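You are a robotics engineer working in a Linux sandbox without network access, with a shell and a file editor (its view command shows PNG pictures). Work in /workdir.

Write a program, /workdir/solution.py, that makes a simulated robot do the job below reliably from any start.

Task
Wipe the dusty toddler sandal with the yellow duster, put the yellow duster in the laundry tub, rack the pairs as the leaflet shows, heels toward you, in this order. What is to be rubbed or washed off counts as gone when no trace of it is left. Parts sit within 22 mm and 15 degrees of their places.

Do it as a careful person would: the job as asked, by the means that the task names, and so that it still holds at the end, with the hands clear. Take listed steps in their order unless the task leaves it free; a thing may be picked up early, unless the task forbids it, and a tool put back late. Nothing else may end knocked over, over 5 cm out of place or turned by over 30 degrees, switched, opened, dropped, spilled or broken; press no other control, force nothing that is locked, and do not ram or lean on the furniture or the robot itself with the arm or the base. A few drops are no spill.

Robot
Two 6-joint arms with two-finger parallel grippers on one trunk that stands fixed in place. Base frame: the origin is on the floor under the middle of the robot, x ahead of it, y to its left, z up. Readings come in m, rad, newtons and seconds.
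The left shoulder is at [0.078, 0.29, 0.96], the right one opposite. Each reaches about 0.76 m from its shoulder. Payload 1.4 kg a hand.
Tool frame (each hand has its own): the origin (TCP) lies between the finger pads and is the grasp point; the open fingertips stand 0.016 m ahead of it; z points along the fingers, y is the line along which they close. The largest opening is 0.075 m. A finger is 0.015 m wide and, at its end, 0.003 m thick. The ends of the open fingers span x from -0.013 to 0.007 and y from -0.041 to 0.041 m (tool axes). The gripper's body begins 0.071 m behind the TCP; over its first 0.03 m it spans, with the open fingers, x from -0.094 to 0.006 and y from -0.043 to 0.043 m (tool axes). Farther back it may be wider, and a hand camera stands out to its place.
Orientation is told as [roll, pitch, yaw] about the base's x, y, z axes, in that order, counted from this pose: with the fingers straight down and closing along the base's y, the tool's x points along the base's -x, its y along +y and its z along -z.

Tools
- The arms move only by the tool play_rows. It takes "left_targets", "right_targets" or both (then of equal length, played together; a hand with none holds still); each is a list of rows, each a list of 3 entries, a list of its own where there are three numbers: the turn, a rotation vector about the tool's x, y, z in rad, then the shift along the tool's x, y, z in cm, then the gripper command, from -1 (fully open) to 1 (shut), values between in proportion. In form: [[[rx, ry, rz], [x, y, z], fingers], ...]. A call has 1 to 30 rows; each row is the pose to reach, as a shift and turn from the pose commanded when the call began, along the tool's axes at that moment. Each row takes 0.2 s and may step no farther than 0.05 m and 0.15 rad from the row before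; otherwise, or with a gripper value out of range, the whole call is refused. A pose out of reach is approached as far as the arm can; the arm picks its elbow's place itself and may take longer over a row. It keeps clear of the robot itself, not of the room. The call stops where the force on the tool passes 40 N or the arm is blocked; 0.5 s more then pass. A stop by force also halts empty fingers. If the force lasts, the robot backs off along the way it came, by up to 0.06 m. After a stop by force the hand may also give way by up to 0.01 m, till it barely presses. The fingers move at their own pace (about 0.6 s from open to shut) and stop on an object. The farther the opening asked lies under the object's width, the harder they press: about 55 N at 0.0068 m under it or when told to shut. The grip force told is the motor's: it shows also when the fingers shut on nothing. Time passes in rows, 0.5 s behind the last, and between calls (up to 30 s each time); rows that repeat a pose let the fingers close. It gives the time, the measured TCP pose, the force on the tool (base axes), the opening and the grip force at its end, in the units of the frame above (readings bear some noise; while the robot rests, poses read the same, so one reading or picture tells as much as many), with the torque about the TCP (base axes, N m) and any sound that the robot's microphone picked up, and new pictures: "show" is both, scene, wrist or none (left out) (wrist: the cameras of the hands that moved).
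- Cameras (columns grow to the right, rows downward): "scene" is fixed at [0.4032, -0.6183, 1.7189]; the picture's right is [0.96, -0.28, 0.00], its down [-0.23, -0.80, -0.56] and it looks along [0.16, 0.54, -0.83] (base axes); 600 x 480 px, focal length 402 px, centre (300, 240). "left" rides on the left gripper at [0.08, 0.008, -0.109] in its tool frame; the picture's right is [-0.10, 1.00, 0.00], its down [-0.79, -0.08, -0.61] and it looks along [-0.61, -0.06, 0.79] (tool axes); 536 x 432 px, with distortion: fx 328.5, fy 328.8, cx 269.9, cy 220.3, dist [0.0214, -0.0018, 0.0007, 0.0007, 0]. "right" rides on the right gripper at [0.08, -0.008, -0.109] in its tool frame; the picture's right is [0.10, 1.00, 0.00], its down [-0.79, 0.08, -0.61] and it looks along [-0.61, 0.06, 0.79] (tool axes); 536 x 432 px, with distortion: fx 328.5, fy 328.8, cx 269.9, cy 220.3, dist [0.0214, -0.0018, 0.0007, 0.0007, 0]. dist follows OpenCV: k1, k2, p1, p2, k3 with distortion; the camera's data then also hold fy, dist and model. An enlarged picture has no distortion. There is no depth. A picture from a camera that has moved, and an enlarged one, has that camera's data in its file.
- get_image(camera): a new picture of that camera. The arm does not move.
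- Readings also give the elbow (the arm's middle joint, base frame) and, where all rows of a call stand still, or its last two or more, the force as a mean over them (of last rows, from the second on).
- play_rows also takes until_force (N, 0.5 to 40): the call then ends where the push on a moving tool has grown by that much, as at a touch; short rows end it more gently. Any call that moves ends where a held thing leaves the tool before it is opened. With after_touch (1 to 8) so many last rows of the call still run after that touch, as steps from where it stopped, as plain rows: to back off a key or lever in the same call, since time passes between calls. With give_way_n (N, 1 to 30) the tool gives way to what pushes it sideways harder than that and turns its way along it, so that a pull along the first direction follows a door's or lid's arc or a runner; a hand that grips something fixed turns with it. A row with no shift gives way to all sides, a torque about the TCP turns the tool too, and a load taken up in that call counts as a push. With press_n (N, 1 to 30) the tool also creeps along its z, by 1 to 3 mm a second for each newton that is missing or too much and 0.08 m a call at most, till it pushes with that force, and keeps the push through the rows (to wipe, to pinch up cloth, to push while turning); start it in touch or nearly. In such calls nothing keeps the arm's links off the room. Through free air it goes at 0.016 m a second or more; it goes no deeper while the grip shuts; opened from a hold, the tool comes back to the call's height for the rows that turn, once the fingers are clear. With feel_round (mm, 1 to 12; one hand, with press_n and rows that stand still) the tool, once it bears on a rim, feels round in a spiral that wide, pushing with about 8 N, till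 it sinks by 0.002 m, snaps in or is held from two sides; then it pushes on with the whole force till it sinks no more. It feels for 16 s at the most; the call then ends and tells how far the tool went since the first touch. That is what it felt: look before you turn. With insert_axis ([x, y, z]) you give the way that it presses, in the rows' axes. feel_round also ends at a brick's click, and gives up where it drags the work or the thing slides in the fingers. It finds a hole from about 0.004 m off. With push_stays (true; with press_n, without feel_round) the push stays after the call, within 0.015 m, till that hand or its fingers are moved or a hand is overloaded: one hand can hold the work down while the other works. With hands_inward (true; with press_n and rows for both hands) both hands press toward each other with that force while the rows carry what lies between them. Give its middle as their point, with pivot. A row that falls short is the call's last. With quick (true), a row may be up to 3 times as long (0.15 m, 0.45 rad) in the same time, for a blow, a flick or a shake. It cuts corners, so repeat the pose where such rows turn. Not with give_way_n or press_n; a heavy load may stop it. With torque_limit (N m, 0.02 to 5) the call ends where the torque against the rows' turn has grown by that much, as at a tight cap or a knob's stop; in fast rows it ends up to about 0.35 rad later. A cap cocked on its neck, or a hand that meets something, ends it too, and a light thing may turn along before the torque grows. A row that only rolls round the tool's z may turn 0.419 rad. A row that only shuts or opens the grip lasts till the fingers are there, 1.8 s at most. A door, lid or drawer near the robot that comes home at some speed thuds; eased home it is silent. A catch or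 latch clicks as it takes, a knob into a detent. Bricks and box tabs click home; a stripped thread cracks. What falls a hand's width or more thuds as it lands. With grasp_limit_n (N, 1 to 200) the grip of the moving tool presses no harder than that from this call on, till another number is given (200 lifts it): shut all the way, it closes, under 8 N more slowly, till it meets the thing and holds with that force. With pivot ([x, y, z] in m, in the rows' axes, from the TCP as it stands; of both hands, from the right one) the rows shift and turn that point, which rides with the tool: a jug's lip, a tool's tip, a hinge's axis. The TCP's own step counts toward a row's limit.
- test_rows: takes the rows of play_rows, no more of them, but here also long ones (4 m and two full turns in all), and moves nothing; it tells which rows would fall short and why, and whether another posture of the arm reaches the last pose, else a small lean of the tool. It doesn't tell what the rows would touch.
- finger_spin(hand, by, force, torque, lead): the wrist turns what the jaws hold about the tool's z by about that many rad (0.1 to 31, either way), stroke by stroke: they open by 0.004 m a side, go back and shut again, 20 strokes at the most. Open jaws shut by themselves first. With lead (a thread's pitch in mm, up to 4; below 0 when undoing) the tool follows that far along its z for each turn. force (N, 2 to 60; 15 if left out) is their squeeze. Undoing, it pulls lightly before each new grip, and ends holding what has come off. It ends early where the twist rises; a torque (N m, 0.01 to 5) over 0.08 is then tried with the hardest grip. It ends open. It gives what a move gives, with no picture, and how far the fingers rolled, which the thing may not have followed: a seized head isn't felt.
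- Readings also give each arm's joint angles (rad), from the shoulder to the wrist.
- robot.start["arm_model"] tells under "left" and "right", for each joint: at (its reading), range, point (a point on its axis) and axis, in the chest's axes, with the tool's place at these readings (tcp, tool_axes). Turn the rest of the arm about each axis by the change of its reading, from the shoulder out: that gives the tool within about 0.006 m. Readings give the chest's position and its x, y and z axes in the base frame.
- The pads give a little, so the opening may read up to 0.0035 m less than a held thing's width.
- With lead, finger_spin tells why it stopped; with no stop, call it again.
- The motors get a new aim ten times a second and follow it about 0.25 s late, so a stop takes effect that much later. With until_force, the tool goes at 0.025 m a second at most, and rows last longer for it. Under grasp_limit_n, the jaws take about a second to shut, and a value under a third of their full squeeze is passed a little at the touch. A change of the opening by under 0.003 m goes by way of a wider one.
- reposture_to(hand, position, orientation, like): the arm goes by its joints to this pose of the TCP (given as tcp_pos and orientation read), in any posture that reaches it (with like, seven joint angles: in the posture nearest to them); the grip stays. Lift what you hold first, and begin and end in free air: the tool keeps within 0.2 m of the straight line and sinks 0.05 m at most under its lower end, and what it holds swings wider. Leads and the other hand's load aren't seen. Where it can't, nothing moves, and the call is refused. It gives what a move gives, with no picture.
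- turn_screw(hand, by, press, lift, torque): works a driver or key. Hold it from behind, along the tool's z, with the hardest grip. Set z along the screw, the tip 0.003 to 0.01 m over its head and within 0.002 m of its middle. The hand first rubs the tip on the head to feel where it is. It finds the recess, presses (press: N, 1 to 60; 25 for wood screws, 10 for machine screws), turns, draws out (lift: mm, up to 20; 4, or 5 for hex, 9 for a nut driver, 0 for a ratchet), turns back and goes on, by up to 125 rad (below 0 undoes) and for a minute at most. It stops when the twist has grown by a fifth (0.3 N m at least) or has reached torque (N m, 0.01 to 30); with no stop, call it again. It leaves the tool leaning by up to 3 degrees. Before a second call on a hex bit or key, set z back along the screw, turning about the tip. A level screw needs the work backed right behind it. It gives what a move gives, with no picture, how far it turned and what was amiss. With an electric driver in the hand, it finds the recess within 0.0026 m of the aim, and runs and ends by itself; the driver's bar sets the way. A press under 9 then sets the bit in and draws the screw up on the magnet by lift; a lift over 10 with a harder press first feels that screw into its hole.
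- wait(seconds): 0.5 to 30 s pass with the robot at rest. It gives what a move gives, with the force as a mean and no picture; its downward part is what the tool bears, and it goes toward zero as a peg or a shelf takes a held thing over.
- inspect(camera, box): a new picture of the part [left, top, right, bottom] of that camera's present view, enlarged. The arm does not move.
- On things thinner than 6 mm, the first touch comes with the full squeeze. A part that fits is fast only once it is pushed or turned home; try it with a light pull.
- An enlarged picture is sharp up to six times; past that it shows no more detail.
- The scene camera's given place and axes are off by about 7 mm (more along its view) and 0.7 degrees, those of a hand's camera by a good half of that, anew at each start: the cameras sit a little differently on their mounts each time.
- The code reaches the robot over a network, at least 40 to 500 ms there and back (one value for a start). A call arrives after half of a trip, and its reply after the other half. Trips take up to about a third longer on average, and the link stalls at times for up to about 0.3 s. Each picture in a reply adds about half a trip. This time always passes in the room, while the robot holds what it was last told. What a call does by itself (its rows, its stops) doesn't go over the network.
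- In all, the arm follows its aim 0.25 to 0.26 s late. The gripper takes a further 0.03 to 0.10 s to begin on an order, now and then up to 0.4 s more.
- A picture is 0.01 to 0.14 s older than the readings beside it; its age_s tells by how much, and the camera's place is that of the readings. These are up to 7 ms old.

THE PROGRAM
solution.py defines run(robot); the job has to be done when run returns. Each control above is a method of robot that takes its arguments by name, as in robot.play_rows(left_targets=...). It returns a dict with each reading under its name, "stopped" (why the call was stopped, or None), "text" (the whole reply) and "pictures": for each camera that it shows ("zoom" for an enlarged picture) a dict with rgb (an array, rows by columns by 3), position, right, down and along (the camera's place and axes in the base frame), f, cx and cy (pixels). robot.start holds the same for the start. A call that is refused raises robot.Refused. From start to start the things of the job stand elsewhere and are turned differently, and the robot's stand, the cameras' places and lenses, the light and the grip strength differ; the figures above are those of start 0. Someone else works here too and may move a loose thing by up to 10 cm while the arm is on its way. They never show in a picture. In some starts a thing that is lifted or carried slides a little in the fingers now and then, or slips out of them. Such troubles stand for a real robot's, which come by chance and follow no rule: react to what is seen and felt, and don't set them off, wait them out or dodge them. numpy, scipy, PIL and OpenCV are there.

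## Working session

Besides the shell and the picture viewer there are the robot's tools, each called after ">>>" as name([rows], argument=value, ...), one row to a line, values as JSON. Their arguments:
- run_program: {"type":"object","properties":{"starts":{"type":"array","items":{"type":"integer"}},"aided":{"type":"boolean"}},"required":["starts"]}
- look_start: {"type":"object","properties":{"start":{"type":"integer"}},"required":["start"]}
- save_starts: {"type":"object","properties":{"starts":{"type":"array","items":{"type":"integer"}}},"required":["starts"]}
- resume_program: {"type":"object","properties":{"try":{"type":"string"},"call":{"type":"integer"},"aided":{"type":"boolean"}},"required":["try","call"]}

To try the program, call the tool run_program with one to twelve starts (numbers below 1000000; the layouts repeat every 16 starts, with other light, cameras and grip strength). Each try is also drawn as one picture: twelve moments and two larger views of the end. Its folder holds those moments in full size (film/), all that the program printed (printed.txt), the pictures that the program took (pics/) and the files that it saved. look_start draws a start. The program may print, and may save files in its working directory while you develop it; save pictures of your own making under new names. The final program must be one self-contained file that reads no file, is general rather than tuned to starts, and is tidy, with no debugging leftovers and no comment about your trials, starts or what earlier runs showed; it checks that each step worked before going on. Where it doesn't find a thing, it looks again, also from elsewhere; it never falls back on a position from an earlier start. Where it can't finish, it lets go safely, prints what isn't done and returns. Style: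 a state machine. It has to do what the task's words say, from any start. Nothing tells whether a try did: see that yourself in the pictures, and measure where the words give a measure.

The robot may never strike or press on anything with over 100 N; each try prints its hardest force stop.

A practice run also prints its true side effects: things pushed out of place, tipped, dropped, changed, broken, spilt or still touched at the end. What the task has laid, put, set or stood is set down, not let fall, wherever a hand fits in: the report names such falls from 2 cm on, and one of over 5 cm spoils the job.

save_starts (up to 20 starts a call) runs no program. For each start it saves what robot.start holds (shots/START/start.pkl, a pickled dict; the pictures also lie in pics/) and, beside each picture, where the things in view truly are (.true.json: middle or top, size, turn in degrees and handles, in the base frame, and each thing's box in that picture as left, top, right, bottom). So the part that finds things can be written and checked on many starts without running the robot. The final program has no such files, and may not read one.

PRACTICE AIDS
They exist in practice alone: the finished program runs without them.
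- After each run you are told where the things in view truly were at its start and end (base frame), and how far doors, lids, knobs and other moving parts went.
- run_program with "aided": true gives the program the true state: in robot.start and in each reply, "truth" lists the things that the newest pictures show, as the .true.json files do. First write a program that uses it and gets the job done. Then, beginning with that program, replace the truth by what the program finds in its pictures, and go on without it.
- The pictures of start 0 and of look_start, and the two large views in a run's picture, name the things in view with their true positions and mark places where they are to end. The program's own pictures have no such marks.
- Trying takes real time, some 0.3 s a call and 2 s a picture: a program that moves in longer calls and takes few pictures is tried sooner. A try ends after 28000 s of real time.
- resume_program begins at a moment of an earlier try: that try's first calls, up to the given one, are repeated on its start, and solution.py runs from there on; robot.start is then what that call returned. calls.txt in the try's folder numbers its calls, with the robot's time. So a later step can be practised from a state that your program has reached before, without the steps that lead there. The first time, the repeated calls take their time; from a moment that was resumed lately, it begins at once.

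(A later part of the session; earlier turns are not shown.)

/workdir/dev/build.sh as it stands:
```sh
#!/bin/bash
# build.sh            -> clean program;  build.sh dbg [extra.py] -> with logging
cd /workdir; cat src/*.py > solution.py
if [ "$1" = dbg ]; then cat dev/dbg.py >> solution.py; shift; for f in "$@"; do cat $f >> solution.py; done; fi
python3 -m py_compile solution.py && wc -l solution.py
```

```bash
cd /workdir && cat src/50_arm.py src/60_plan.py
```

```text
# ---------------------------------------------------------------- moving an arm

def hand_balls(opening):
    """The outside of a hand, as balls (x, y, z, radius in tool axes): fingers first, then body, wrist and camera."""
    finger = np.array([(5, 3, 16), (-7, 3, 16), (7, 5, 0), (-20, 4, 0), (7, 9, -15), (-32, 5, -15), (7, 14, -30),
                       (-45, 6, -30), (7, 23, -51), (-30, 16, -51), (-68, 8, -44), (-90, 8, -58), (7, 34, -60)]) / 1000
    finger = np.c_[finger + [0, opening / 2, 0], np.zeros(len(finger))]
    rest = np.array([(-10, 27, -85, 17), (-10, -27, -85, 17), (-78, 27, -85, 17), (-78, -27, -85, 17),
                     (-44, 0, -166, 50), (40, 0, -130, 12), (89, 8, -121, 20), (89, -8, -121, 20)]) / 1000
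    return np.vstack([finger, finger * [1, -1, 1, 1], rest])


class Arm:
    """Plays tool paths and keeps the latest readings. All poses are as the scene camera has them.

    `offset` and `skew` lead there from the poses that the robot reads; `correct` brings them up to date.
    """

    def __init__(self, robot, side):
        self.robot, self.side = robot, side
        self.kin = Kinematics(robot.start["arm_model"][side], np.array(robot.start["chest position"]))
        self.offset, self.skew, self.mount = np.zeros(3), np.eye(3), None
        self.read(robot.start)
        self.aim, self.aim_axes, self.opening = self.position, self.axes, self.width
        self.rest = self.kin.pose(np.array([SIDES[side] * 1.15, 1.5, 1.6, 1.45, 0.0, 0.0]))

    def read(self, reply):
        self.position = reply[self.side + "_tcp_pos"] + self.offset
        self.axes = self.skew @ Rotation.from_euler("xyz", reply[self.side + "_orientation"]).as_matrix() @ FINGERS_DOWN
        self.width = reply[self.side + "_gripper_width"]
        self.squeeze = reply[self.side + "_gripper_force"]
        self.pictures = reply.get("pictures")

    @property
    def parked(self):
        return np.linalg.norm(self.position - self.offset - self.rest[0]) < 0.04

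    @property
    def holds_shoe(self):
        return self.opening == 0 and 0.034 < self.width < 0.056

    @property
    def holds_cloth(self):
        return self.opening == 0 and 0.0006 < self.width < 0.03

    def correct(self, sway):
        """The hand turns out to be shifted by sway[:3] and turned by sway[3:] from where it was taken to be."""
        shift, tip = sway[:3], turn(sway[3:])
        self.offset, self.position, self.aim = self.offset + shift, self.position + shift, self.aim + shift
        self.skew, self.axes, self.aim_axes = tip @ self.skew, tip @ self.axes, tip @ self.aim_axes

    def view(self, picture):
        """A picture of this hand's camera, taken with open fingers, as a view from where the hand is taken to be."""
        view = View(picture)
        view.pivot = self.position - self.offset
        view = view.swayed(np.r_[self.offset, turn_vector(self.skew)])
        if self.mount is None:
            self.mount = mount_error(view, self.position, self.axes, self.width)
        view.eye, view.pivot = view.eye + self.axes @ self.mount, self.position
        view.hide(finger_cover(self.position, self.axes, self.width))
        return view

    def photograph(self):
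        self.shift(np.zeros(3), show="wrist")
        return self.view(self.pictures[self.side])

    def slack(self, positions, axes):
        return self.kin.slack(positions - self.offset, self.skew.T @ axes)

    def balls(self, position, axes):
        """Balls that cover the whole arm, with the tool at this pose."""
        joints = self.kin.chain(self.kin.posture(position - self.offset, self.skew.T @ axes))[0] + self.offset
        links = np.linspace(joints[:3], joints[1:4], 7).reshape(-1, 3)
        hand = hand_balls(self.width)
        return np.vstack([np.c_[links, np.full(len(links), 0.06)], np.c_[position + hand[:, :3] @ axes.T, hand[:, 3] + 0.02]])

    def sweep(self, start, end, end_axes):
        """The tool's poses from `start`, turned as it is now, to the end pose, all joints moving evenly."""
        positions, axes = self.kin.sweep(self.kin.posture(start - self.offset, self.skew.T @ self.aim_axes),
                                         self.kin.posture(end - self.offset, self.skew.T @ end_axes))
        return positions + self.offset, self.skew @ axes

    def follow(self, positions, axes, step=0.04, dwell=0, **options):
        """Pass through the poses in rows of about `step` metres, then stand for `dwell` rows."""
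        positions = np.vstack([self.aim, positions])
        turns = Rotation.from_matrix(np.concatenate([self.aim_axes[None], axes]))
        legs = (turns[:-1].inv() * turns[1:]).as_rotvec()
        cost = np.maximum(np.linalg.norm(np.diff(positions, axis=0), axis=1) / step,
                          np.linalg.norm(legs, axis=1) / min(0.14, 5 * step))
        marks = np.r_[0, np.cumsum(cost + 1e-9)]
        count = max(1, int(np.ceil(marks[-1] - 1e-6)))
        where = np.interp(np.linspace(0, marks[-1], count + 1)[1:], marks, np.arange(len(marks)))
        where = np.r_[where, [where[-1]] * dwell]
        leg = np.minimum(where.astype(int), len(legs) - 1)
        part = (where - leg)[:, None]
        positions = positions[leg] + part * (positions[leg + 1] - positions[leg])
        axes = (turns[leg] * Rotation.from_rotvec(part * legs[leg])).as_matrix()
        for first in range(0, len(where), 30):
            self.play(positions[first:first + 30], axes[first:first + 30], options)

    def play(self, positions, axes, options):
        fingers = float(np.clip(1 - 2 * self.opening / FULL_OPENING, -1, 1))
        shifts = 100 * (positions - self.aim) @ self.skew.T @ self.aim_axes
        turns = turn_vector(self.aim_axes.T @ axes)
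        rows = [[by.tolist(), shift.tolist(), fingers] for by, shift in zip(turns, shifts)]
        reply = self.robot.play_rows(**{self.side + "_targets": rows}, **options)
        self.read(reply)
        self.aim, self.aim_axes = positions[-1], axes[-1]
        if reply["stopped"] or "out of reach" in reply["text"]:
            self.aim, self.aim_axes = self.position, self.axes
            raise Trouble(f"the {self.side} hand was stopped: {reply['stopped'] or 'out of reach'}")

    def move(self, position, axes=None, **options):
        self.follow(np.array([position]), np.array([self.aim_axes if axes is None else axes]), **options)

    def shift(self, by, **options):
        self.move(self.aim + by, **options)

    def grip(self, opening, **options):
        self.opening = opening
        self.shift(np.zeros(3), dwell=2, **options)

    def settle(self, position, axes, within=0.002, tries=3):
        """Make up for what the soft joints lag, in free air. Tells how far off the tool stays."""
        for _ in range(tries):
            miss, twist = position - self.position, turn_vector(axes @ self.axes.T)
            if np.linalg.norm(miss) < within and np.linalg.norm(twist) < 12 * within:
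                break
            self.move(self.aim + miss, turn(twist) @ self.aim_axes, step=0.005)
        return np.linalg.norm(position - self.position)


# ---------------------------------------------------------------- planning

NARROW_OPENING = 0.061
WANTED_ROOM = 0.012
FINGERTIP = np.array([0.005, 0.0, 0.016])

# A way to hold a shoe: so far along it, tilted so, and with the hand's camera at the heel (0) or the toe (pi).
Grasp = namedtuple("Grasp", "arm station tilt facing")
Move = namedtuple("Move", "shoe grasp target cost")


def room(balls, positions, axes, obstacles, lowest=TABLE):
    """How far the balls keep from the table and the obstacles at these tool poses, ignoring what is below `lowest`."""
    points = positions[:, None] + balls[:, :3] @ np.swapaxes(axes, 1, 2)
    points[..., 2] = np.maximum(points[..., 2], np.asarray(lowest)[..., None])
    least = (points[..., 2] - TABLE - balls[:, 3]).min(1)
    for thing in obstacles:
        near = np.linalg.norm(positions - thing.pose[:3], axis=1) < thing.shape.radius + 0.22
        distances = thing.distance(points[near])
        distances = np.where(distances > 0.055, 1.0, distances - balls[:, 3])
        least[near] = np.minimum(least[near], distances.min(1, initial=1.0))
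    return least


def strain(arm, positions, axes, lift=0.06):
    """A cost for tool poses near the limits of an arm; infinite where it could not also lift or aim a bit farther."""
    outward = (positions - arm.kin.base) * [1, 1, 0]
    outward *= 0.008 / np.linalg.norm(outward, axis=-1, keepdims=True)
    slack = np.minimum(arm.slack(positions + outward - 0.008 * UP, axes), arm.slack(positions + lift * UP, axes))
    return np.where(slack > 0.03, 3 * np.maximum(0.3 - slack, 0) ** 2, np.inf)


def crowding(distance):
    """A cost for coming this near to something."""
    return np.where(distance > 0.0015, 1.5 * np.maximum(1 - distance / WANTED_ROOM, 0) ** 2, np.inf)


def tool_poses(shoe, grasp, poses):
    """Where the tool is when it holds the shoe standing at these poses."""
    return (spot((grasp.station, 0, shoe.kind.grip_height), poses),
            attitude(np.asarray(poses)[..., 3] + grasp.facing, grasp.tilt))


def cheapest(costs, what):
    if not np.isfinite(costs).any():
        raise Trouble(f"there is no way to {what}")
    return np.argmin(costs)


class Planner:
    """Chooses tool poses that an arm can reach and that leave the hand room."""

    def __init__(self, scene, arms):
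        self.scene, self.arms = scene, arms
        self.grasps = [Grasp(arm, station, tilt, facing) for arm in arms for station in (-0.04, -0.05)
                       for tilt in deg(np.arange(-12, 64, 3)) for facing in (0.0, np.pi)]

    def costs(self, shoe, poses, obstacles):
        """The cost of each grasp (rows) on the shoe at each pose (columns)."""
        table, balls = np.zeros((len(self.grasps), len(poses))), hand_balls(NARROW_OPENING)
        for row, grasp in zip(table, self.grasps):
            positions, axes = tool_poses(shoe, grasp, poses)
            row += strain(grasp.arm, positions, axes) + 0.1 * abs(grasp.tilt) + 8 * abs(grasp.station + 0.04)
            able = np.isfinite(row)
            row[able] += crowding(room(balls, positions[able], axes[able], obstacles, poses[able, 2] + WANTED_ROOM))
        return table + 0.5

    def free_poses(self, obstacles):
        """Poses on the table at which a shoe would stand clear of all else."""
        poses = grid(np.arange(-0.23, 0.03, 0.02), span(0.6, 0.02), [0.0], deg(np.arange(0, 360, 15)))
        poses[:, :3] = placed(poses[:, :3], self.scene.rack.pose)
        poses = poses[self.scene.on_table(placed(grid([-0.05, 0.05], [-0.015, 0.015], [0.0]), poses)).all(1)]
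        for thing in obstacles:
            spine = placed(grid(span(0.045, 0.0225), [0], [0]), poses)
            poses = poses[thing.distance(spine).min(1) > 0.03 + WANTED_ROOM]
        return poses

    def first_move(self, shoe, obstacles, holding=None):
        """The first move of the cheapest way to the shoe's place, with the cost of the whole way.

        On the way the shoe may be set down and taken anew, by another grasp or the other hand, up to three times.
        """
        goal = self.scene.goal(shoe)
        give = self.costs(shoe, goal[None], obstacles)[:, 0]
        if holding:
            start, take = holding.arm.position, np.array([0 if grasp is holding else np.inf for grasp in self.grasps])
        else:
            start, take = shoe.pose[:3], self.costs(shoe, shoe.pose[None], obstacles)[:, 0]
        best = Move(shoe, self.grasps[(take + give).argmin()], goal, (take + give).min())
        if best.cost > take.min() + give.min() + 1:
            stops = self.free_poses(obstacles)
            way = np.linalg.norm(stops[:, :3] - start, axis=1) + np.linalg.norm(stops[:, :3] - goal[:3], axis=1)
            there = self.costs(shoe, stops, obstacles) + 0.15 * way + 0.03 * np.abs(wrap(stops[:, 3]))
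            onward = give
            for _ in range(3):
                by_stop = there + (there + onward[:, None]).min(0)
                onward = np.minimum(give, by_stop.min(1, initial=np.inf))
            number = (take + onward).argmin()
            if take[number] + onward[number] < best.cost:
                best = Move(shoe, self.grasps[number], stops[by_stop[number].argmin()], take[number] + onward[number])
        return best

    def move_aside(self, shoe, away_from):
        """The cheapest move that takes a shoe to a free pose, as far from these points as need be."""
        obstacles = self.scene.obstacles(shoe)
        stops = self.free_poses(obstacles)
        nearest = np.linalg.norm(stops[:, None, :2] - away_from[:, :2], axis=2).min(1)
        costs = self.costs(shoe, shoe.pose[None], obstacles) + self.costs(shoe, stops, obstacles)
        costs += 30 * np.maximum(0.22 - nearest, 0) + 0.1 * np.abs(wrap(stops[:, 3]))
        grasp, stop = np.unravel_index(cheapest(costs, f"move the {shoe.name} aside"), costs.shape)
        return Move(shoe, self.grasps[grasp], stops[stop], costs[grasp, stop])

    def next_move(self, shoe):
        """A move towards racking the shoe: its own, or that of a shoe in the way."""
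        move = self.first_move(shoe, self.scene.obstacles(shoe))
        if np.isfinite(move.cost):
            return move
        busy = np.array([shoe.pose[:3], spot((-0.17, 0, 0), self.scene.goal(shoe))])
        loose = [other for other in self.scene.shoes if other is not shoe and not self.scene.racked(other)]
        loose.sort(key=lambda other: np.linalg.norm(other.pose[:2] - busy[:, :2], axis=1).min())
        for group in [[other] for other in loose[:4]] + [loose[:2], loose[:4]]:
            if group and np.isfinite(self.first_move(shoe, self.scene.obstacles(shoe, *group)).cost):
                return self.move_aside(group[0], busy)
        raise Trouble(f"there is no way to rack the {shoe.name}")

    def viewpoint(self, arm, pose, yaw):
        """A tool pose from which the hand's camera sees a thing at this pose well, turned to the yaw if that can be."""
        twist, tilt = grid(deg(np.arange(-180, 180, 20)), deg(np.arange(0, 41, 5))).T
        back = 0.08 * np.cos(tilt) + 0.109 * np.sin(tilt)
        high = 0.095 + 0.109 * np.cos(tilt) - 0.08 * np.sin(tilt)
        setback = high * np.tan(tilt + deg(25)) - back
        positions = pose[:3] + 0.115 * UP - setback[:, None] * about(2, yaw + twist)[:, :, 0]
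        axes = attitude(yaw + twist, tilt)
        costs = strain(arm, positions, axes, 0.01) + 0.5 * tilt + 0.3 * np.abs(twist) + np.abs(np.sin(twist))
        costs += crowding(room(hand_balls(FULL_OPENING), positions, axes, self.scene.obstacles()) - 0.01)
        best = cheapest(costs, f"look with the {arm.side} hand")
        return positions[best], axes[best]

    def fingertip_pose(self, arms, points, extra, obstacles, what):
        """The best arm and tool pose that bring the fingertips down on one of the points, each with an extra cost."""
        index, twist, tilt = grid(np.arange(len(points)), deg(span(90, 10)), deg(np.arange(10, 66, 5))).T
        tips, options = points[index.astype(int)], []
        for arm in arms:
            outward = tips - arm.kin.base
            axes = attitude(np.arctan2(outward[:, 1], outward[:, 0]) + twist, tilt)
            positions = tips - axes @ FINGERTIP
            costs = strain(arm, positions, axes) + extra[index.astype(int)] + 0.1 * tilt + 0.2 * np.abs(twist)
            costs += crowding(room(hand_balls(NARROW_OPENING), positions, axes, obstacles, tips[:, 2] + WANTED_ROOM) - 0.004)
            options.append((costs.min(), arm, positions[costs.argmin()], axes[costs.argmin()]))
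        return options[cheapest([option[0] for option in options], what)][1:]
```

```bash
cd /workdir && cat src/70_skills.py src/80_job.py
```

```text
# ---------------------------------------------------------------- handling things

CLOTH_HEIGHT = TABLE + 0.22
NO_BALLS = np.zeros((0, 4))


class Hands:
    """What the hands do with shoes and cloth. Each skill raises Trouble where it sees or feels that it failed."""

    def __init__(self, scene, planner, arms):
        self.scene, self.planner, self.arms = scene, planner, arms

    def other(self, arm):
        return self.arms[self.arms[0] is arm]

    def cover(self):
        return np.vstack([arm.balls(arm.position, arm.axes) for arm in self.arms])

    def travel(self, arm, position, axes, lowest=0.0, load=NO_BALLS, step=0.04):
        """Take the tool to a pose, or to above it: straight up, then across at the lowest height that clears all."""
        balls = np.vstack([hand_balls(max(arm.width, arm.opening)), load])
        for height in np.arange(max(lowest, TABLE + 0.04), TABLE + 0.33, 0.01):
            start, end = (np.r_[point[:2], max(point[2], height)] for point in (arm.aim, position))
            positions, turns = arm.sweep(start, end, axes)
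            if room(balls, positions - 0.01 * UP, turns, self.scene.obstacles()).min() >= WANTED_ROOM:
                break
        else:
            raise Trouble(f"the {arm.side} hand has no free way")
        if start[2] > arm.aim[2] + 0.005:
            arm.move(positions[0], turns[0], step=0.02)
        arm.follow(positions, turns, step)
        return end if arm.slack(end, axes) > 0.02 else positions[-1]

    def park(self, arm):
        if not arm.parked and not arm.holds_cloth and not arm.holds_shoe:
            self.travel(arm, arm.rest[0] + arm.offset, arm.skew @ arm.rest[1], step=0.048)

    def look(self, arm, pose, yaw, subject=None):
        """Bring a hand's camera over a pose and look; see Scene.sight."""
        self.park(self.other(arm))
        position, axes = self.planner.viewpoint(arm, pose, yaw)
        arm.opening = FULL_OPENING
        self.travel(arm, position, axes)
        return self.scene.sight(arm, subject)

    def look_at(self, arm, shoe, facing=0.0):
        """Bring a shoe's pose up to date by a close look, from its heel or (facing pi) its toe if that can be."""
        view, fits = self.look(arm, shoe.pose, shoe.pose[3] + facing, shoe)
        shoe.put(fits[shoe].pose if merit(fits[shoe]) > 1.3 else None)

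    def touch_down(self, arm, height, press, beyond):
        """Lower the tool to where it should meet something at this height, until it lags by `press` metres more.

        Goes at most `beyond` metres deeper than expected. Tells how much higher than expected it came to rest.
        """
        lag = arm.position[2] - arm.aim[2]
        arm.shift((height - press - arm.position[2]) * UP, step=0.006)
        while arm.position[2] - arm.aim[2] - lag < 0.6 * press and arm.position[2] > height - beyond:
            arm.shift(-0.6 * press * UP, step=0.005)
        return arm.position[2] - height

    def pick(self, shoe, grasp):
        arm = grasp.arm
        position, axes = tool_poses(shoe, grasp, shoe.pose)
        spare = room(hand_balls(NARROW_OPENING), position[None], axes[None], self.scene.obstacles(shoe), shoe.pose[2] + 0.03)
        arm.opening = NARROW_OPENING + np.clip(spare[0] - 0.007, 0, FULL_OPENING - NARROW_OPENING)
        above = self.travel(arm, position, axes, shoe.solid[..., 2].max() + 0.025)
        arm.settle(above, axes, 0.003, 1)
        fit, shoe.doubtful = self.scene.sight(arm, shoe)[1][shoe], True
        if merit(fit) < 1.0 or apart(fit.pose, shoe.pose) > 0.012:
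            raise Trouble(f"the {shoe.name} has moved")
        shoe.pose = fit.pose
        position, axes = tool_poses(shoe, grasp, shoe.pose)
        above = np.r_[position[:2], arm.position[2]]
        arm.settle(above, axes)
        arm.shift(position + 0.008 * UP - above, step=0.012)
        if np.linalg.norm(arm.position - position - 0.008 * UP) > 0.022 or arm.settle(position, axes, 0.003, 2) > 0.009:
            raise Trouble(f"the fingers did not get round the {shoe.name}")
        arm.grip(0.0)
        if not arm.holds_shoe:
            raise Trouble(f"the fingers did not close on the heel of the {shoe.name}")
        shoe.put(None)
        shoe.held = True

    def place(self, shoe, grasp, target):
        arm = grasp.arm
        position, axes = tool_poses(shoe, grasp, target)
        outline = (placed(shoe.shape.points[::2], target) - position) @ axes
        above = self.travel(arm, position, axes, position[2] + 0.03, np.c_[outline, np.zeros(len(outline))], 0.03)
        arm.settle(above, axes)
        arm.shift(position + 0.02 * UP - above, step=0.015)
        if arm.position[2] > position[2] + 0.045:
            raise Trouble(f"the {shoe.name} met something on its way down")
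        arm.settle(position + 0.02 * UP, axes, 0.003, 1)
        high = self.touch_down(arm, position[2], 0.006, 0.012)
        if not arm.holds_shoe:
            raise Trouble(f"the {shoe.name} has left the fingers")
        if high > 0.018:
            raise Trouble(f"the {shoe.name} did not come down flat")
        arm.grip(max(NARROW_OPENING, arm.width + 0.016))
        shoe.put(target, doubtful=True)
        shoe.held = False
        arm.shift((shoe.solid[..., 2].max() + 0.03 - position[2]) * UP, step=0.015)

    def pinch_duster(self):
        """Press the open fingers on the duster, shut them and lift it. Gives the arm that holds it."""
        scene, middle = self.scene, self.scene.cloth.mean(0)
        points = scene.cloth[::max(1, len(scene.cloth) // 80)]
        points = np.vstack([np.c_[points[:, :2], scene.floor(points) + rise] for rise in (0, 0.025, 0.05)])
        extra = 400 * ((points - middle + [0.012, 0, 0])[:, :2] ** 2).sum(1) + 80 * (points[:, 2] - scene.floor(points))
        arm, position, axes = self.planner.fingertip_pose(self.arms, points, extra, scene.obstacles(scene.duster), "take the duster")
        self.park(self.other(arm))
        arm.opening = NARROW_OPENING
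        above = self.travel(arm, position, axes, position[2] + 0.06)
        arm.settle(above, axes, 0.004, 1)
        scene.find_duster([scene.zoom(middle + grid([-0.2, 0.2], [-0.2, 0.2], [0.0]))])
        if len(scene.cloth) and np.linalg.norm(scene.cloth.mean(0) - middle) > 0.03:
            raise Trouble("the duster has moved")
        arm.shift(position + 0.03 * UP - above, step=0.015)
        arm.settle(position + 0.03 * UP, axes, 0.004, 1)
        self.touch_down(arm, position[2], 0.014, 0.012)
        arm.grip(0.0)
        scene.duster.pose = None
        arm.shift(0.07 * UP, step=0.015)
        if not arm.holds_cloth:
            raise Trouble("the fingers did not get hold of the duster")
        return arm

    def wipe(self, arm, sandal, back, front):
        """Rub the duster to and fro between two stations of the sandal's footbed, its tail laid behind the heel."""
        tilts = deg(np.arange(10, 56, 5))
        axes = attitude(sandal.pose[3], tilts)
        positions = spot((-0.04, 0, 0.02), sandal.pose) - axes @ FINGERTIP
        costs = strain(arm, positions + 0.03 * about(2, sandal.pose[3])[:, 0], axes) + np.abs(tilts - deg(25))
        costs += crowding(room(hand_balls(0.0), positions, axes, self.scene.obstacles(sandal)))
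        axes = axes[cheapest(costs, "wipe the sandal")]

        def tool(station, height):
            return spot((station, 0, height), sandal.pose) - axes @ FINGERTIP

        start = tool((back + front) / 2, 0.045)
        self.travel(arm, tool(-0.12, 0.2), axes, CLOTH_HEIGHT, step=0.03)
        arm.follow(np.array([tool(-0.12, 0.045), start]), np.array([axes, axes]), step=0.025)
        arm.settle(start, axes, 0.003, 2)
        self.touch_down(arm, tool(0, 0.02)[2], 0.008, 0.008)
        along, across = about(2, sandal.pose[3]).T[:2]
        lags = {back: -0.014, front: -0.003}
        for end in [back, front] * 5 + [back]:
            drift = (tool(end, 0) - arm.position) @ across * across + (arm.position[2] - arm.aim[2] - 0.015) * UP
            arm.shift(((tool(end, 0) - arm.aim) @ along + lags[end]) * along + (0.4 * drift).clip(-0.003, 0.003), step=0.015)
            miss = tool(end, 0) - arm.position
            lags[end] = np.clip(lags[end] + 0.6 * miss @ along, -0.035, 0.008)
            log('   stroke', end, mm([miss @ along, miss @ across, arm.position[2] - tool(0, 0.02)[2], arm.position[2] - arm.aim[2]]), mm([lags[end]]))
            if arm.position[2] < tool(0, 0.011)[2]:
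                break
        arm.move(arm.position + 0.03 * UP, step=0.015)
        arm.move(tool(-0.08, 0.2), step=0.025)

    def stand_by(self, arm, point):
        """Hold the duster over the table, where the arm does not hide this point from the scene camera."""
        positions = self.scene.places(span(0.2, 0.05), span(0.5, 0.05)).reshape(-1, 3)
        positions = positions[self.scene.on_table(positions)] * [1, 1, 0] + CLOTH_HEIGHT * UP
        outward = positions - arm.kin.base
        axes = attitude(np.arctan2(outward[:, 1], outward[:, 0]), deg(35))
        sight = (self.scene.camera.eye - point) / np.linalg.norm(self.scene.camera.eye - point)
        costs = strain(arm, positions, axes, 0.01) + 0.3 * np.linalg.norm(positions - arm.position, axis=1)
        for number in np.flatnonzero(np.isfinite(costs)):
            balls = np.vstack([arm.balls(positions[number], axes[number]), np.r_[positions[number] - 0.07 * UP, 0.07]])
            clear = (np.linalg.norm(np.cross(balls[:, :3] - point, sight), axis=1) - balls[:, 3]).min()
            costs[number] += 20 * max(0.08 - clear, 0)
        best = cheapest(costs, "hold the duster aside")
        self.travel(arm, positions[best], axes[best], step=0.03)

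    def hand_over(self, giver):
        """Pass the hanging duster to the other hand, above the table. Gives the arm that holds it then."""
        taker, side = self.other(giver), SIDES[giver.side]
        meeting = np.array([self.scene.rack.pose[0] - 0.14, 0.0, CLOTH_HEIGHT + 0.04])
        giving, taking = attitude(-side * deg(50), deg(60)), attitude(side * deg(50), deg(85))
        self.travel(giver, meeting - giving @ FINGERTIP, giving, step=0.03)
        giver.settle(meeting - giving @ FINGERTIP, giving, 0.004, 1)
        position = meeting - 0.045 * UP + 0.005 * taking[:, 2]
        taker.opening = FULL_OPENING
        self.travel(taker, position - 0.09 * taking[:, 2], taking)
        taker.settle(position - 0.09 * taking[:, 2], taking, 0.004, 1)
        taker.shift(0.09 * taking[:, 2], step=0.02)
        taker.settle(position, taking, 0.004, 1)
        taker.grip(0.0)
        if not taker.holds_cloth:
            taker.opening = FULL_OPENING
            taker.shift(-0.1 * taking[:, 2], step=0.02)
            raise Trouble("the other hand did not get hold of the duster")
        giver.grip(0.05)
        giver.shift(-0.1 * giving[:, 2], step=0.025)
        return taker

    def lay_duster(self, arm, position, axes):
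        """Lower the duster until the tool is at this pose, and let go."""
        self.travel(arm, position, axes, CLOTH_HEIGHT, step=0.03)
        arm.move(position + 0.06 * UP, axes, step=0.015)
        arm.settle(position + 0.06 * UP, axes, 0.005, 1)
        arm.shift(-0.06 * UP, step=0.008)
        arm.grip(NARROW_OPENING)
        arm.move(position + 0.1 * UP - 0.03 * axes[:, 2] * [1, 1, 0], step=0.02)


# ---------------------------------------------------------------- the job

class State(Enum):
    SURVEY = auto()
    CHOOSE = auto()
    SEARCH = auto()
    LOOK_AROUND = auto()
    ALIGN = auto()
    EXAMINE = auto()
    FETCH_DUSTER = auto()
    CHECK_DUST = auto()
    WIPE = auto()
    STOW_DUSTER = auto()
    APPROACH = auto()
    PICK = auto()
    PLACE = auto()
    RECOVER = auto()
    GIVE_UP = auto()
    DONE = auto()


class Job:
    """The state machine. Each state is the method of its name, which gives the next state."""

    MOST_SETBACKS = 12
    MOST_WIPES = 10

    def __init__(self, robot):
        self.robot = robot
        self.scene = Scene(robot)
        self.arms = [Arm(robot, side) for side in SIDES]
        self.planner = Planner(self.scene, self.arms)
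        self.hands = Hands(self.scene, self.planner, self.arms)
        self.move, self.dusty = None, None
        self.setbacks, self.wipes, self.clean_looks = 0, 0, 0
        self.wiped, self.stowed, self.reviewed = False, False, False

    def run(self):
        state = State.RECOVER
        while state is not State.DONE:
            try:
                state = getattr(self, state.name.lower())()
            except (Trouble, self.robot.Refused) as trouble:
                print(f"{state.name}: {trouble}")
                self.setbacks += 1
                state = State.RECOVER if self.setbacks <= self.MOST_SETBACKS else State.DONE

    @property
    def duster_arm(self):
        return next((arm for arm in self.arms if arm.holds_cloth), None)

    @property
    def free_arms(self):
        return [arm for arm in self.arms if not arm.holds_cloth and not arm.holds_shoe]

    def arm_for(self, pose):
        """The free arm that is best placed to look at a pose; that last used, if it is near enough."""
        return min(self.free_arms, key=lambda arm: abs(pose[1] - arm.kin.base[1]) - 0.25 * (not arm.parked))

    def lacking(self):
        """The things that the next step needs and whose places are not known."""
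        scene = self.scene
        if self.duster_arm:
            needed = [scene.tub if self.wiped else scene.sandal]
        else:
            needed = [scene.tub, *scene.shoes] + [scene.duster] * (not self.stowed)
        return [thing for thing in needed if thing.pose is None]

    def recover(self):
        for arm in self.arms:
            if arm.opening == 0:
                arm.grip(0.0)
            if arm in self.free_arms:
                if self.move and self.move.grasp.arm is arm:
                    self.move.shoe.held = False
                arm.opening = max(arm.opening, NARROW_OPENING)
                self.hands.park(arm)
            else:
                arm.shift(max(TABLE + 0.17 - arm.aim[2], 0) * UP, step=0.02)
        return State.SURVEY

    def survey(self):
        scene = self.scene
        scene.survey(self.hands.cover())
        self.note_duster()
        return State.CHOOSE

    def note_duster(self):
        scene = self.scene
        if self.duster_arm:
            scene.duster.pose = None
        elif self.wiped and scene.duster.pose is not None and scene.tub.pose is not None:
            self.stowed = scene.duster_in_tub(0.06 if self.stowed else 0.01)

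    def choose(self):
        scene = self.scene
        if self.move and self.move.shoe.held:
            self.move = self.planner.first_move(self.move.shoe, scene.obstacles(), self.move.grasp)
            return State.PLACE
        if self.lacking():
            return State.SEARCH
        scene.mark_ground()
        if any(arm.mount is None for arm in self.arms):
            return State.ALIGN
        if self.duster_arm:
            return State.STOW_DUSTER if self.wiped else State.CHECK_DUST
        if any(shoe.doubtful for shoe in scene.shoes):
            return State.EXAMINE
        if not self.stowed:
            return State.FETCH_DUSTER
        shoe = next((shoe for shoe in scene.shoes if not scene.racked(shoe)), None)
        if shoe:
            self.move, self.reviewed = self.planner.next_move(shoe), False
            return State.APPROACH
        if not self.reviewed:
            for shoe in scene.shoes:
                shoe.doubtful = self.reviewed = True
            return State.EXAMINE
        for arm in self.arms:
            self.hands.park(arm)
        return State.DONE

    def search(self):
        """Take the arms out of the scene camera's way and search its view."""
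        if not all(arm.parked for arm in self.free_arms):
            for arm in self.free_arms:
                self.hands.park(arm)
            self.survey()
        self.scene.search()
        return State.LOOK_AROUND if self.lacking() else State.CHOOSE

    def look_around(self):
        """Search with the hands' cameras, from one end of the table to the other."""
        scene = self.scene
        for side in (-0.45, -0.27, -0.09, 0.09, 0.27, 0.45):
            for ahead in (-0.19, -0.02):
                pose = np.r_[spot((ahead, side, 0.02), scene.rack.pose), 0]
                arm = self.arm_for(pose)
                if abs(pose[1] - arm.kin.base[1]) > 0.45:
                    continue
                view = self.hands.look(arm, pose, 0.0)[0]
                for shoe in scene.find_shoes([view]):
                    shoe.doubtful = True
                if scene.tub.pose is None:
                    scene.find_tub([view])
                if scene.duster.pose is None:
                    scene.find_duster([view])
                    self.note_duster()
                if not self.lacking():
                    return State.CHOOSE
        raise Trouble("not to be found: " + ", ".join(thing.name for thing in self.lacking()))

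    def align(self):
        """Learn where each hand truly is, by a look at the rack and the shoes before it."""
        for arm in self.arms[::-1]:
            if arm.mount is None:
                self.hands.look(arm, np.r_[spot((-0.17, 0.2 * SIDES[arm.side], 0), self.scene.rack.pose), 0], 0.0)
        return State.CHOOSE

    def examine(self):
        """Look at the doubtful shoes from nearby, the nearest first."""
        while doubtful := [shoe for shoe in self.scene.shoes if shoe.doubtful]:
            active = min(self.free_arms, key=lambda arm: arm.parked)
            shoe = min(doubtful, key=lambda shoe: np.linalg.norm(shoe.pose[:3] - active.position))
            self.hands.look_at(self.arm_for(shoe.pose), shoe)
        return State.SURVEY

    def fetch_duster(self):
        arm = self.hands.pinch_duster()
        self.hands.stand_by(arm, self.scene.sandal.pose[:3])
        return State.SURVEY

    def check_dust(self):
        """See where the sandal stands now and what dust is left. It is clean once two looks in a row show none."""
        scene, sandal = self.scene, self.scene.sandal
        self.hands.stand_by(self.duster_arm, sandal.pose[:3])
        scene.cover = self.hands.cover()
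        view = scene.close_up(sandal.pose)
        fit = locate(view, sandal.shape, sandal.pose, scene.solids(sandal))
        sandal.put(fit.pose if merit(fit) > 1.5 else None)
        if sandal.pose is None:
            return State.SURVEY
        dust = scene.dust(view)
        log('   dust', dust, merit(fit), fit.share, truth_of(self.robot, sandal, sandal.pose))
        self.dusty = np.ones(2, bool) if dust is None else dust > 0.035
        self.clean_looks = 0 if self.dusty.any() else self.clean_looks + 1
        self.wiped = self.clean_looks >= 2 or self.wipes >= self.MOST_WIPES
        return State.SURVEY if self.wiped else State.WIPE

    def wipe(self):
        rear, front = self.dusty | ~self.dusty.any()
        self.wipes += 1
        self.hands.wipe(self.duster_arm, self.scene.sandal, -0.062 if rear else -0.045, -0.026 if front else -0.04)
        return State.CHECK_DUST

    def stow_duster(self):
        scene = self.scene
        points = placed(grid(span(0.03, 0.01), span(0.03, 0.01), np.arange(0.025, 0.11, 0.015)), scene.tub.pose)
        extra = 400 * ((points - scene.tub.pose[:3])[:, :2] ** 2).sum(1) + 12 * (points[:, 2] - TABLE)
        arm, position, axes = self.planner.fingertip_pose(self.arms, points, extra, scene.obstacles(), "reach into the tub")
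        if arm is not self.duster_arm:
            self.hands.hand_over(self.duster_arm)
            self.hands.park(self.hands.other(arm))
            return State.SURVEY
        self.hands.lay_duster(arm, position, axes)
        self.hands.park(arm)
        return State.SURVEY

    def approach(self):
        shoe, grasp = self.move.shoe, self.move.grasp
        before = shoe.pose
        self.hands.look_at(grasp.arm, shoe, grasp.facing)
        return State.SURVEY if shoe.pose is None or apart(shoe.pose, before) > 0.012 else State.PICK

    def pick(self):
        self.hands.pick(self.move.shoe, self.move.grasp)
        return State.PLACE

    def place(self):
        self.hands.place(*self.move[:3])
        return State.EXAMINE


def run(robot):
    Job(robot).run()
```

```bash
cd /workdir && cat dev/dbg.py dev/x_skipduster.py dev/x_dusteronly.py dev/util.py dev/env.py dev/data.py
```

```text
# ======== development only
import pickle, time, traceback
np.set_printoptions(precision=4, suppress=True, linewidth=200)
LOG=open('log.txt','w')
def log(*a): LOG.write(' '.join(str(x) for x in a)+'\n'); LOG.flush()
def mm(v): return (np.asarray(v)*1000).round().astype(int).tolist()
class Rec:
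    def __init__(s,robot): s.r=robot; s.start=robot.start; s.Refused=robot.Refused; s.n=0; s.calls=[]; s.truth=robot.start.get('truth'); s.t=0
    def __getattr__(s,name):
        def f(**k):
            r=getattr(s.r,name)(**k); s.n+=1; s.t=r.get('time_s',s.t)
            s.calls.append((s.n,name,{a:b for a,b in k.items() if 'targets' not in a},{a:b for a,b in r.items() if a not in('pictures',)}))
            if r.get('truth'): s.truth=r['truth']
            if r.get('stopped'): log('   STOP',s.n,r['stopped'])
            snd=[l for l in r.get('text','').split('\n') if 'sound' in l or 'heard' in l]
            if snd: log('   SOUND',s.n,snd)
            return r
        return f
def kname(shoe): return shoe.name.split()[1]
def tpose(t): return np.array([t['centre'][0],t['centre'][1],t['centre'][2]-t['size'][2]/2,np.radians(t['yaw']+90)])
def truth_of(R,shoe,p):
    T=[t for t in (R.truth or []) if kname(shoe) in t['name'] and 'centre' in t and 'size' in t]
    if not T: return '-'
    t=min(T,key=lambda t:np.linalg.norm(np.array(t['centre'][:2])-p[:2])); q=tpose(t)
    return f"true{mm(q[:3])} {np.degrees(wrap(q[3])):.0f} tilt{t['tilt']} d{mm(p[:2]-q[:2])} {np.degrees(wrap(p[3]-q[3])):.0f}"
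SNAP=[]
def snap(job,tag):
    SNAP.append(dict(n=job.robot.n,tag=tag,poses={t.name:None if t.pose is None else t.pose.copy() for t in [job.scene.rack,job.scene.tub,job.scene.duster,job.scene.leaflet]+job.scene.shoes},
        arms={a.side:dict(offset=a.offset.copy(),skew=a.skew.copy(),mount=a.mount,aim=a.aim.copy(),aim_axes=a.aim_axes.copy(),opening=a.opening) for a in job.arms},ground=job.scene.ground,sway=getattr(job.scene,'sway',None),
        flags={k:v for k,v in job.__dict__.items() if isinstance(v,(int,bool,float))}))
def wrap_method(cls,name,after=None,before=None):
    f=getattr(cls,name)
    def g(self,*a,**k):
        b=before(self,*a,**k) if before else None
        r=f(self,*a,**k)
        if after: after(self,r,b,*a,**k)
        return r
    setattr(cls,name,g)
JOB=[]
for st in State:
    if hasattr(Job,st.name.lower()):
        def before(job,st=st):
            m=job.move; extra=''
            if st.name=='APPROACH': extra=f"{m.shoe.name} {m.grasp.arm.side} tilt{np.degrees(m.grasp.tilt):.0f} st{m.grasp.station} f{m.grasp.facing:.0f} -> {mm(m.target[:3])} {np.degrees(m.target[3]):.0f} cost{m.cost:.2f}"
            log(f"{job.robot.n} t{job.robot.t:.0f} {st.name}",extra); snap(job,st.name)
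        wrap_method(Job,st.name.lower(),before=before)
def after_sight(sc,r,b,arm,subject=None):
    fits=r[1]
    log(f"   sight#{sc.robot.n} {arm.side} off{mm(arm.offset)} skew{np.degrees(turn_vector(arm.skew)).round(1).tolist()}",' '.join(f"{t.name[0]}{t.name.split()[-1][:2]}:{merit(f):.1f}/{f.share:.1f}" for t,f in fits.items()))
    if subject: log(f"     {subject.name} moved{mm(fits[subject].pose[:2]-b[:2])} {np.degrees(wrap(fits[subject].pose[3]-b[3])):.0f}",truth_of(sc.robot,subject,fits[subject].pose))
def before_sight(sc,arm,subject=None):
    snap(JOB[0],('sight',arm.side,subject.name if subject else None)); return subject.pose.copy() if subject else None
wrap_method(Scene,'sight',after_sight,before_sight)
def after_survey(sc,r,b,cover):
    lost=[f"{t.name} {merit(f):.1f}/{f.share:.1f}->{merit(t.last_fit):.1f}/{t.last_fit.share:.1f} {1000*apart(f.pose,t.last_fit.pose):.0f}" for t,d,f in b if t.doubtful and not d]
    if lost: log('   doubt',lost)
wrap_method(Scene,'survey',after_survey,lambda sc,cover:[(t,t.doubtful,t.last_fit) for t in sc.known()])
def after_search(sc,r,b):
    for s in b: log('   found',s.name,None if s.pose is None else truth_of(sc.robot,s,s.pose))
wrap_method(Scene,'search',after_search,lambda sc:sc.missing())
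def cheat(job,*a):
    if CHEAT:
        for l,r in zip(job.scene.shoes[::2],job.scene.shoes[1::2]):
            if (l.pose[1]>r.pose[1])!=(kname(l)=='sandal'): (l.pose,l.doubtful),(r.pose,r.doubtful)=(r.pose,r.doubtful),(l.pose,l.doubtful); l.last_fit=r.last_fit=None
def before_choose(job):
    if not job.lacking() and not hasattr(job,'cheated'): job.cheated=True; cheat(job)
wrap_method(Job,'choose',before=before_choose)
wrap_method(Arm,'settle',lambda a,r,b,p,*k,**kk:VERBOSE and log(f"   settle {a.side} {mm(b)}->{mm(a.position-p)} calls..{a.robot.n}"),lambda a,p,*k,**kk:a.position-p)
wrap_method(Arm,'grip',lambda a,r,b,o,**k:log(f"   grip#{a.robot.n} {a.side} {o:.3f} w{a.width:.4f} f{a.squeeze:.0f} at{mm(a.position)}"))
wrap_method(Hands,'touch_down',lambda h,r,b,a,*k:log(f"   touch {1000*r:.0f} lag{mm(a.position-a.aim)}"))
CHEAT=True; VERBOSE=True
_print=print
def print(*a): _print(*a); log('!!',*a)
def run(robot):
    R=Rec(robot); t0=time.time(); c0=time.process_time()
    try:
        job=Job(R); JOB.append(job); setup(job); job.run()
    except Exception: _print(traceback.format_exc()[-900:]); log(traceback.format_exc())
    finally:
        log(f'end calls {R.n} sim {R.t:.0f} real {time.time()-t0:.0f} cpu {time.process_time()-c0:.0f}'); pickle.dump((R.calls,SNAP),open('rec.pkl','wb'))
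def setup(job): pass
def setup(job):
    job.wiped=job.stowed=True
    job.note_duster=lambda: None
def setup(job):
    def stop(): return State.DONE
    job.approach=stop
import numpy as np, cv2, pickle, json, glob, sys
from PIL import Image
from scipy.spatial.transform import Rotation as Rot
sys.path.insert(0,'/workdir/dev')
from montage import mont
np.set_printoptions(precision=4, suppress=True, linewidth=200)
def rv(v): return Rot.from_rotvec(np.asarray(v,float)).as_matrix()
def lg(R): return Rot.from_matrix(R).as_rotvec()
DOWN=np.diag([-1.,1,-1])
def readR(o): return Rot.from_euler('xyz',o).as_matrix()@DOWN
def px(cam,p):
    d=np.array(p)-cam['position']; z=d@cam['along']
    return np.stack([cam['cx']+cam['f']*(d@cam['right'])/z, cam['cy']+cam['f']*(d@cam['down'])/z],-1)
def save(im,name='a'): Image.fromarray(np.clip(im,0,255).astype(np.uint8)).save(f'/workdir/dev/{name}.png')
def gam(im,g=0.6): return (255*(im/255.)**g).astype(np.uint8)
def poly(im,u,c,closed=False,t=1): cv2.polylines(im,[np.round(np.array(u)*16).astype(np.int32)],closed,c,t,cv2.LINE_AA,4)
def loadpic(f):
    c={k:(np.array(v) if isinstance(v,list) else v) for k,v in json.load(open(f[:-4]+'.json')).items()}
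    c['rgb']=np.array(Image.open(f).convert('RGB')); return c
def topview(cam,c,yaw,z,L=0.09,W=0.045,res=0.00025):
    ya=np.radians(yaw+90); u=np.array([np.cos(ya),np.sin(ya),0]); v=np.array([-u[1],u[0],0])
    A,B=np.meshgrid(np.arange(L,-L,-res),np.arange(W,-W,-res),indexing='ij')
    P=np.array([c[0],c[1],z])+A[...,None]*u+B[...,None]*v
    m=px(cam,P).astype(np.float32)
    return cv2.remap(cam['rgb'],m[...,0],m[...,1],cv2.INTER_CUBIC)
def rec(run):
    """calls, snaps, {call number: picture file}"""
    calls,snaps=pickle.load(open(run+'/rec.pkl','rb'))
    files=[f for f in sorted(glob.glob(run+'/pics/*.png'),key=lambda f:int(f.split('/')[-1].split('_')[0])) if not f.split('/')[-1].startswith('000_')]
    ns=[n for n,name,k,_ in calls if name in('inspect','get_image') or k.get('show')]
    if len(ns)!=len(files): print('mismatch',run,len(ns),len(files))
    return calls,snaps,dict(zip(ns,files))
import sys,os; sys.path.insert(0,'/workdir/dev')
from util import *; from data import *
def _load(upto):
    code=''.join(open(f).read() for f in sorted(glob.glob('/workdir/src/*.py')) if os.path.basename(f)<upto)
    open('/tmp/src_all.py','w').write(code); return compile(code,'/tmp/src_all.py','exec')
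exec(_load(globals().get('UPTO','4')))
CAM=pickle.load(open('/workdir/dev/fit.pkl','rb'))[1]
def true_view(pic,s):
    v=View(pic); v.eye=v.eye+CAM[s][:3]; v.axes=v.axes@turn(CAM[s][3:]); return v
def true_shoes(truth):
    T=[t for t in truth if kind(t)]; out=[]
    for t in T:
        mate=[o for o in T if o is not t and kind(o)==kind(t)]
        foot=1 if (not mate or (t['centre'][1]>mate[0]['centre'][1])==(kind(t)=='sandal')) else -1
        out.append((kind(t),foot,tpose(t)))
    return out
def true_rack(d):
    r=np.round((d['rack'][:2]-[.721,.05])/.05)*.05+[.721,.05]; return np.array([r[0],r[1],.74,0])
def true_tub(truth):
    t=[t for t in truth if t['name']=='tub'][0]; return np.array([*t['top'][:2],.74,np.radians(t['yaw']+90)])
NONE=np.zeros((0,3,3))
def outline(im,view,shape,pose,col=(0,255,0),others=NONE):
    u=view.project(placed(shape.points,pose))[0]
    for e in shape.marks(view,pose,others)[2]: poly(im,u[e],col)
    return im
import pickle,glob,numpy as np
def load():
    D={}
    for f in glob.glob('/workdir/runs/01[345]_start*/e6.pkl'):
        s=int(f.split('start')[1].split('/')[0]); D[s]=pickle.load(open(f,'rb'))
    return dict(sorted(D.items()))
def kind(t):
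    for k in ('clog','sandal','trainer','slip-on'):
        if k in t['name']: return k
def tpose(t):
    return np.array([t['centre'][0],t['centre'][1],t['centre'][2]-t['size'][2]/2,np.radians(t['yaw']+90)])
```

```bash
cd /workdir && dev/build.sh dbg dev/x_skipduster.py
```

```text
1655 solution.py
```

>>> run_program(starts=[0,5,10,12], aided=true)

```text
start 0: the program ran to its end; ended at 553 s after 349 calls; force stops 0; side effects: none; picture: runs/020_start0/film.png
truly, at the start (base frame, m): yellow duster middle [0.732, 0.449, 0.751]; dusty toddler sandal middle [0.521, 0.126, 0.763], turned -97.0 degrees; tub top [0.771, -0.413, 0.744], turned -70.0 degrees; toddler clog middle [0.52, 0.223, 0.765], turned -83.0 degrees; toddler clog middle [0.504, 0.455, 0.765], turned -33.0 degrees; toddler sandal middle [0.528, -0.106, 0.763], turned 67.0 degrees; toddler trainer middle [0.533, -0.252, 0.775], turned -93.0 degrees; toddler trainer middle [0.537, 0.326, 0.775], turned -94.0 degrees; toddler slip-on middle [0.544, -0.433, 0.767], turned 56.0 degrees; toddler slip-on middle [0.539, 0.028, 0.767], turned -101.0 degrees
truly, at the end (base frame, m): yellow duster middle [0.732, 0.449, 0.751]; dusty toddler sandal middle [0.717, 0.153, 0.803], turned -90.0 degrees; tub top [0.771, -0.413, 0.744], turned -70.0 degrees; toddler clog middle [0.719, 0.303, 0.805], turned -90.0 degrees; toddler clog middle [0.714, 0.244, 0.805], turned -89.0 degrees; toddler sandal middle [0.711, 0.084, 0.803], turned -89.0 degrees; toddler trainer middle [0.719, 0.006, 0.815], turned -90.0 degrees; toddler trainer middle [0.72, -0.052, 0.815], turned -83.0 degrees; toddler slip-on middle [0.724, -0.142, 0.807], turned -91.0 degrees; toddler slip-on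 middle [0.714, -0.195, 0.807], turned -88.0 degrees

start 5: the program ran to its end; ended at 571 s after 345 calls; force stops 0; side effects: none; picture: runs/020_start5/film.png
truly, at the start (base frame, m): yellow duster middle [0.732, 0.449, 0.751]; dusty toddler sandal middle [0.515, 0.106, 0.763], turned -81.0 degrees; tub top [0.677, -0.401, 0.744], turned -83.0 degrees; toddler clog middle [0.522, 0.211, 0.765], turned -84.0 degrees; toddler clog middle [0.519, 0.477, 0.765], turned -112.0 degrees; toddler sandal middle [0.501, -0.087, 0.763], turned 74.0 degrees; toddler trainer middle [0.532, -0.221, 0.775], turned -88.0 degrees; toddler trainer middle [0.529, 0.35, 0.775], turned -76.0 degrees; toddler slip-on middle [0.501, -0.393, 0.767], turned -7.0 degrees; toddler slip-on middle [0.546, 0.007, 0.767], turned -86.0 degrees
truly, at the end (base frame, m): yellow duster middle [0.732, 0.449, 0.751]; dusty toddler sandal middle [0.718, 0.158, 0.803], turned -90.0 degrees; tub top [0.677, -0.401, 0.744], turned -83.0 degrees; toddler clog middle [0.716, 0.306, 0.805], turned -90.0 degrees; toddler clog middle [0.717, 0.243, 0.805], turned -90.0 degrees; toddler sandal middle [0.713, 0.084, 0.803], turned -91.0 degrees; toddler trainer middle [0.711, 0.012, 0.815], turned -92.0 degrees; toddler trainer middle [0.724, -0.047, 0.815], turned -85.0 degrees; toddler slip-on middle [0.721, -0.136, 0.807], turned -93.0 degrees; toddler slip-on middle [0.723, -0.197, 0.807], turned -89.0 degrees
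PICK: the right sandal has moved
PLACE: the right hand was stopped: stopped in row 5 (right hand): the held thing left the tool; the commanded pose is now the measured one

start 10: the program ran to its end; ended at 627 s after 305 calls; force stops 0; side effects: none; picture: runs/020_start10/film.png
truly, at the start (base frame, m): yellow duster middle [0.682, 0.399, 0.751]; dusty toddler sandal middle [0.469, 0.052, 0.763], turned -85.0 degrees; tub top [0.744, -0.46, 0.744], turned -96.0 degrees; toddler clog middle [0.499, 0.168, 0.765], turned -93.0 degrees; toddler clog middle [0.497, 0.475, 0.765], turned 69.0 degrees; toddler sandal middle [0.469, -0.173, 0.763], turned -90.0 degrees; toddler trainer middle [0.465, -0.274, 0.775], turned -94.0 degrees; toddler trainer middle [0.472, 0.266, 0.775], turned -89.0 degrees; toddler slip-on middle [0.535, -0.433, 0.767], turned 91.0 degrees; toddler slip-on middle [0.492, -0.041, 0.767], turned 81.0 degrees; toddler shoe rack middle [0.671, 0.0, 0.771], turned -90.0 degrees
truly, at the end (base frame, m): yellow duster middle [0.682, 0.399, 0.751]; dusty toddler sandal middle [0.665, 0.101, 0.803], turned -91.0 degrees; tub top [0.744, -0.46, 0.744], turned -96.0 degrees; toddler clog middle [0.664, 0.253, 0.805], turned -90.0 degrees; toddler clog middle [0.661, 0.191, 0.805], turned -90.0 degrees; toddler sandal middle [0.664, 0.032, 0.803], turned -92.0 degrees; toddler trainer middle [0.663, -0.046, 0.815], turned -93.0 degrees; toddler trainer middle [0.66, -0.101, 0.815], turned -90.0 degrees; toddler slip-on middle [0.668, -0.187, 0.807], turned -90.0 degrees; toddler slip-on middle [0.662, -0.251, 0.807], turned -91.0 degrees

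start 12: the program ran to its end; ended at 614 s after 360 calls; force stops 0; side effects: none; picture: runs/020_start12/film.png
truly, at the start (base frame, m): yellow duster middle [0.732, 0.449, 0.751]; dusty toddler sandal middle [0.528, 0.122, 0.763], turned -102.0 degrees; tub top [0.783, -0.384, 0.744], turned -95.0 degrees; toddler clog middle [0.527, 0.219, 0.765], turned -90.0 degrees; toddler clog middle [0.58, 0.52, 0.765], turned -35.0 degrees; toddler sandal middle [0.52, -0.12, 0.763], turned 76.0 degrees; toddler trainer middle [0.538, -0.22, 0.775], turned -84.0 degrees; toddler trainer middle [0.53, 0.297, 0.775], turned -85.0 degrees; toddler slip-on middle [0.522, -0.379, 0.767], turned 86.0 degrees; toddler slip-on middle [0.528, 0.004, 0.767], turned -83.0 degrees
truly, at the end (base frame, m): yellow duster middle [0.732, 0.449, 0.751]; dusty toddler sandal middle [0.719, 0.156, 0.803], turned -90.0 degrees; tub top [0.783, -0.384, 0.744], turned -95.0 degrees; toddler clog middle [0.727, 0.303, 0.805], turned -92.0 degrees; toddler clog middle [0.718, 0.236, 0.805], turned -92.0 degrees; toddler sandal middle [0.725, 0.082, 0.803], turned -91.0 degrees; toddler trainer middle [0.719, 0.011, 0.815], turned -92.0 degrees; toddler trainer middle [0.718, -0.057, 0.815], turned -89.0 degrees; toddler slip-on middle [0.721, -0.136, 0.807], turned -91.0 degrees; toddler slip-on middle [0.722, -0.202, 0.807], turned -90.0 degrees
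PICK: the right trainer has moved
PICK: the right trainer has moved
PICK: the right trainer has moved
EXAMINE: there is no way to look with the right hand
```

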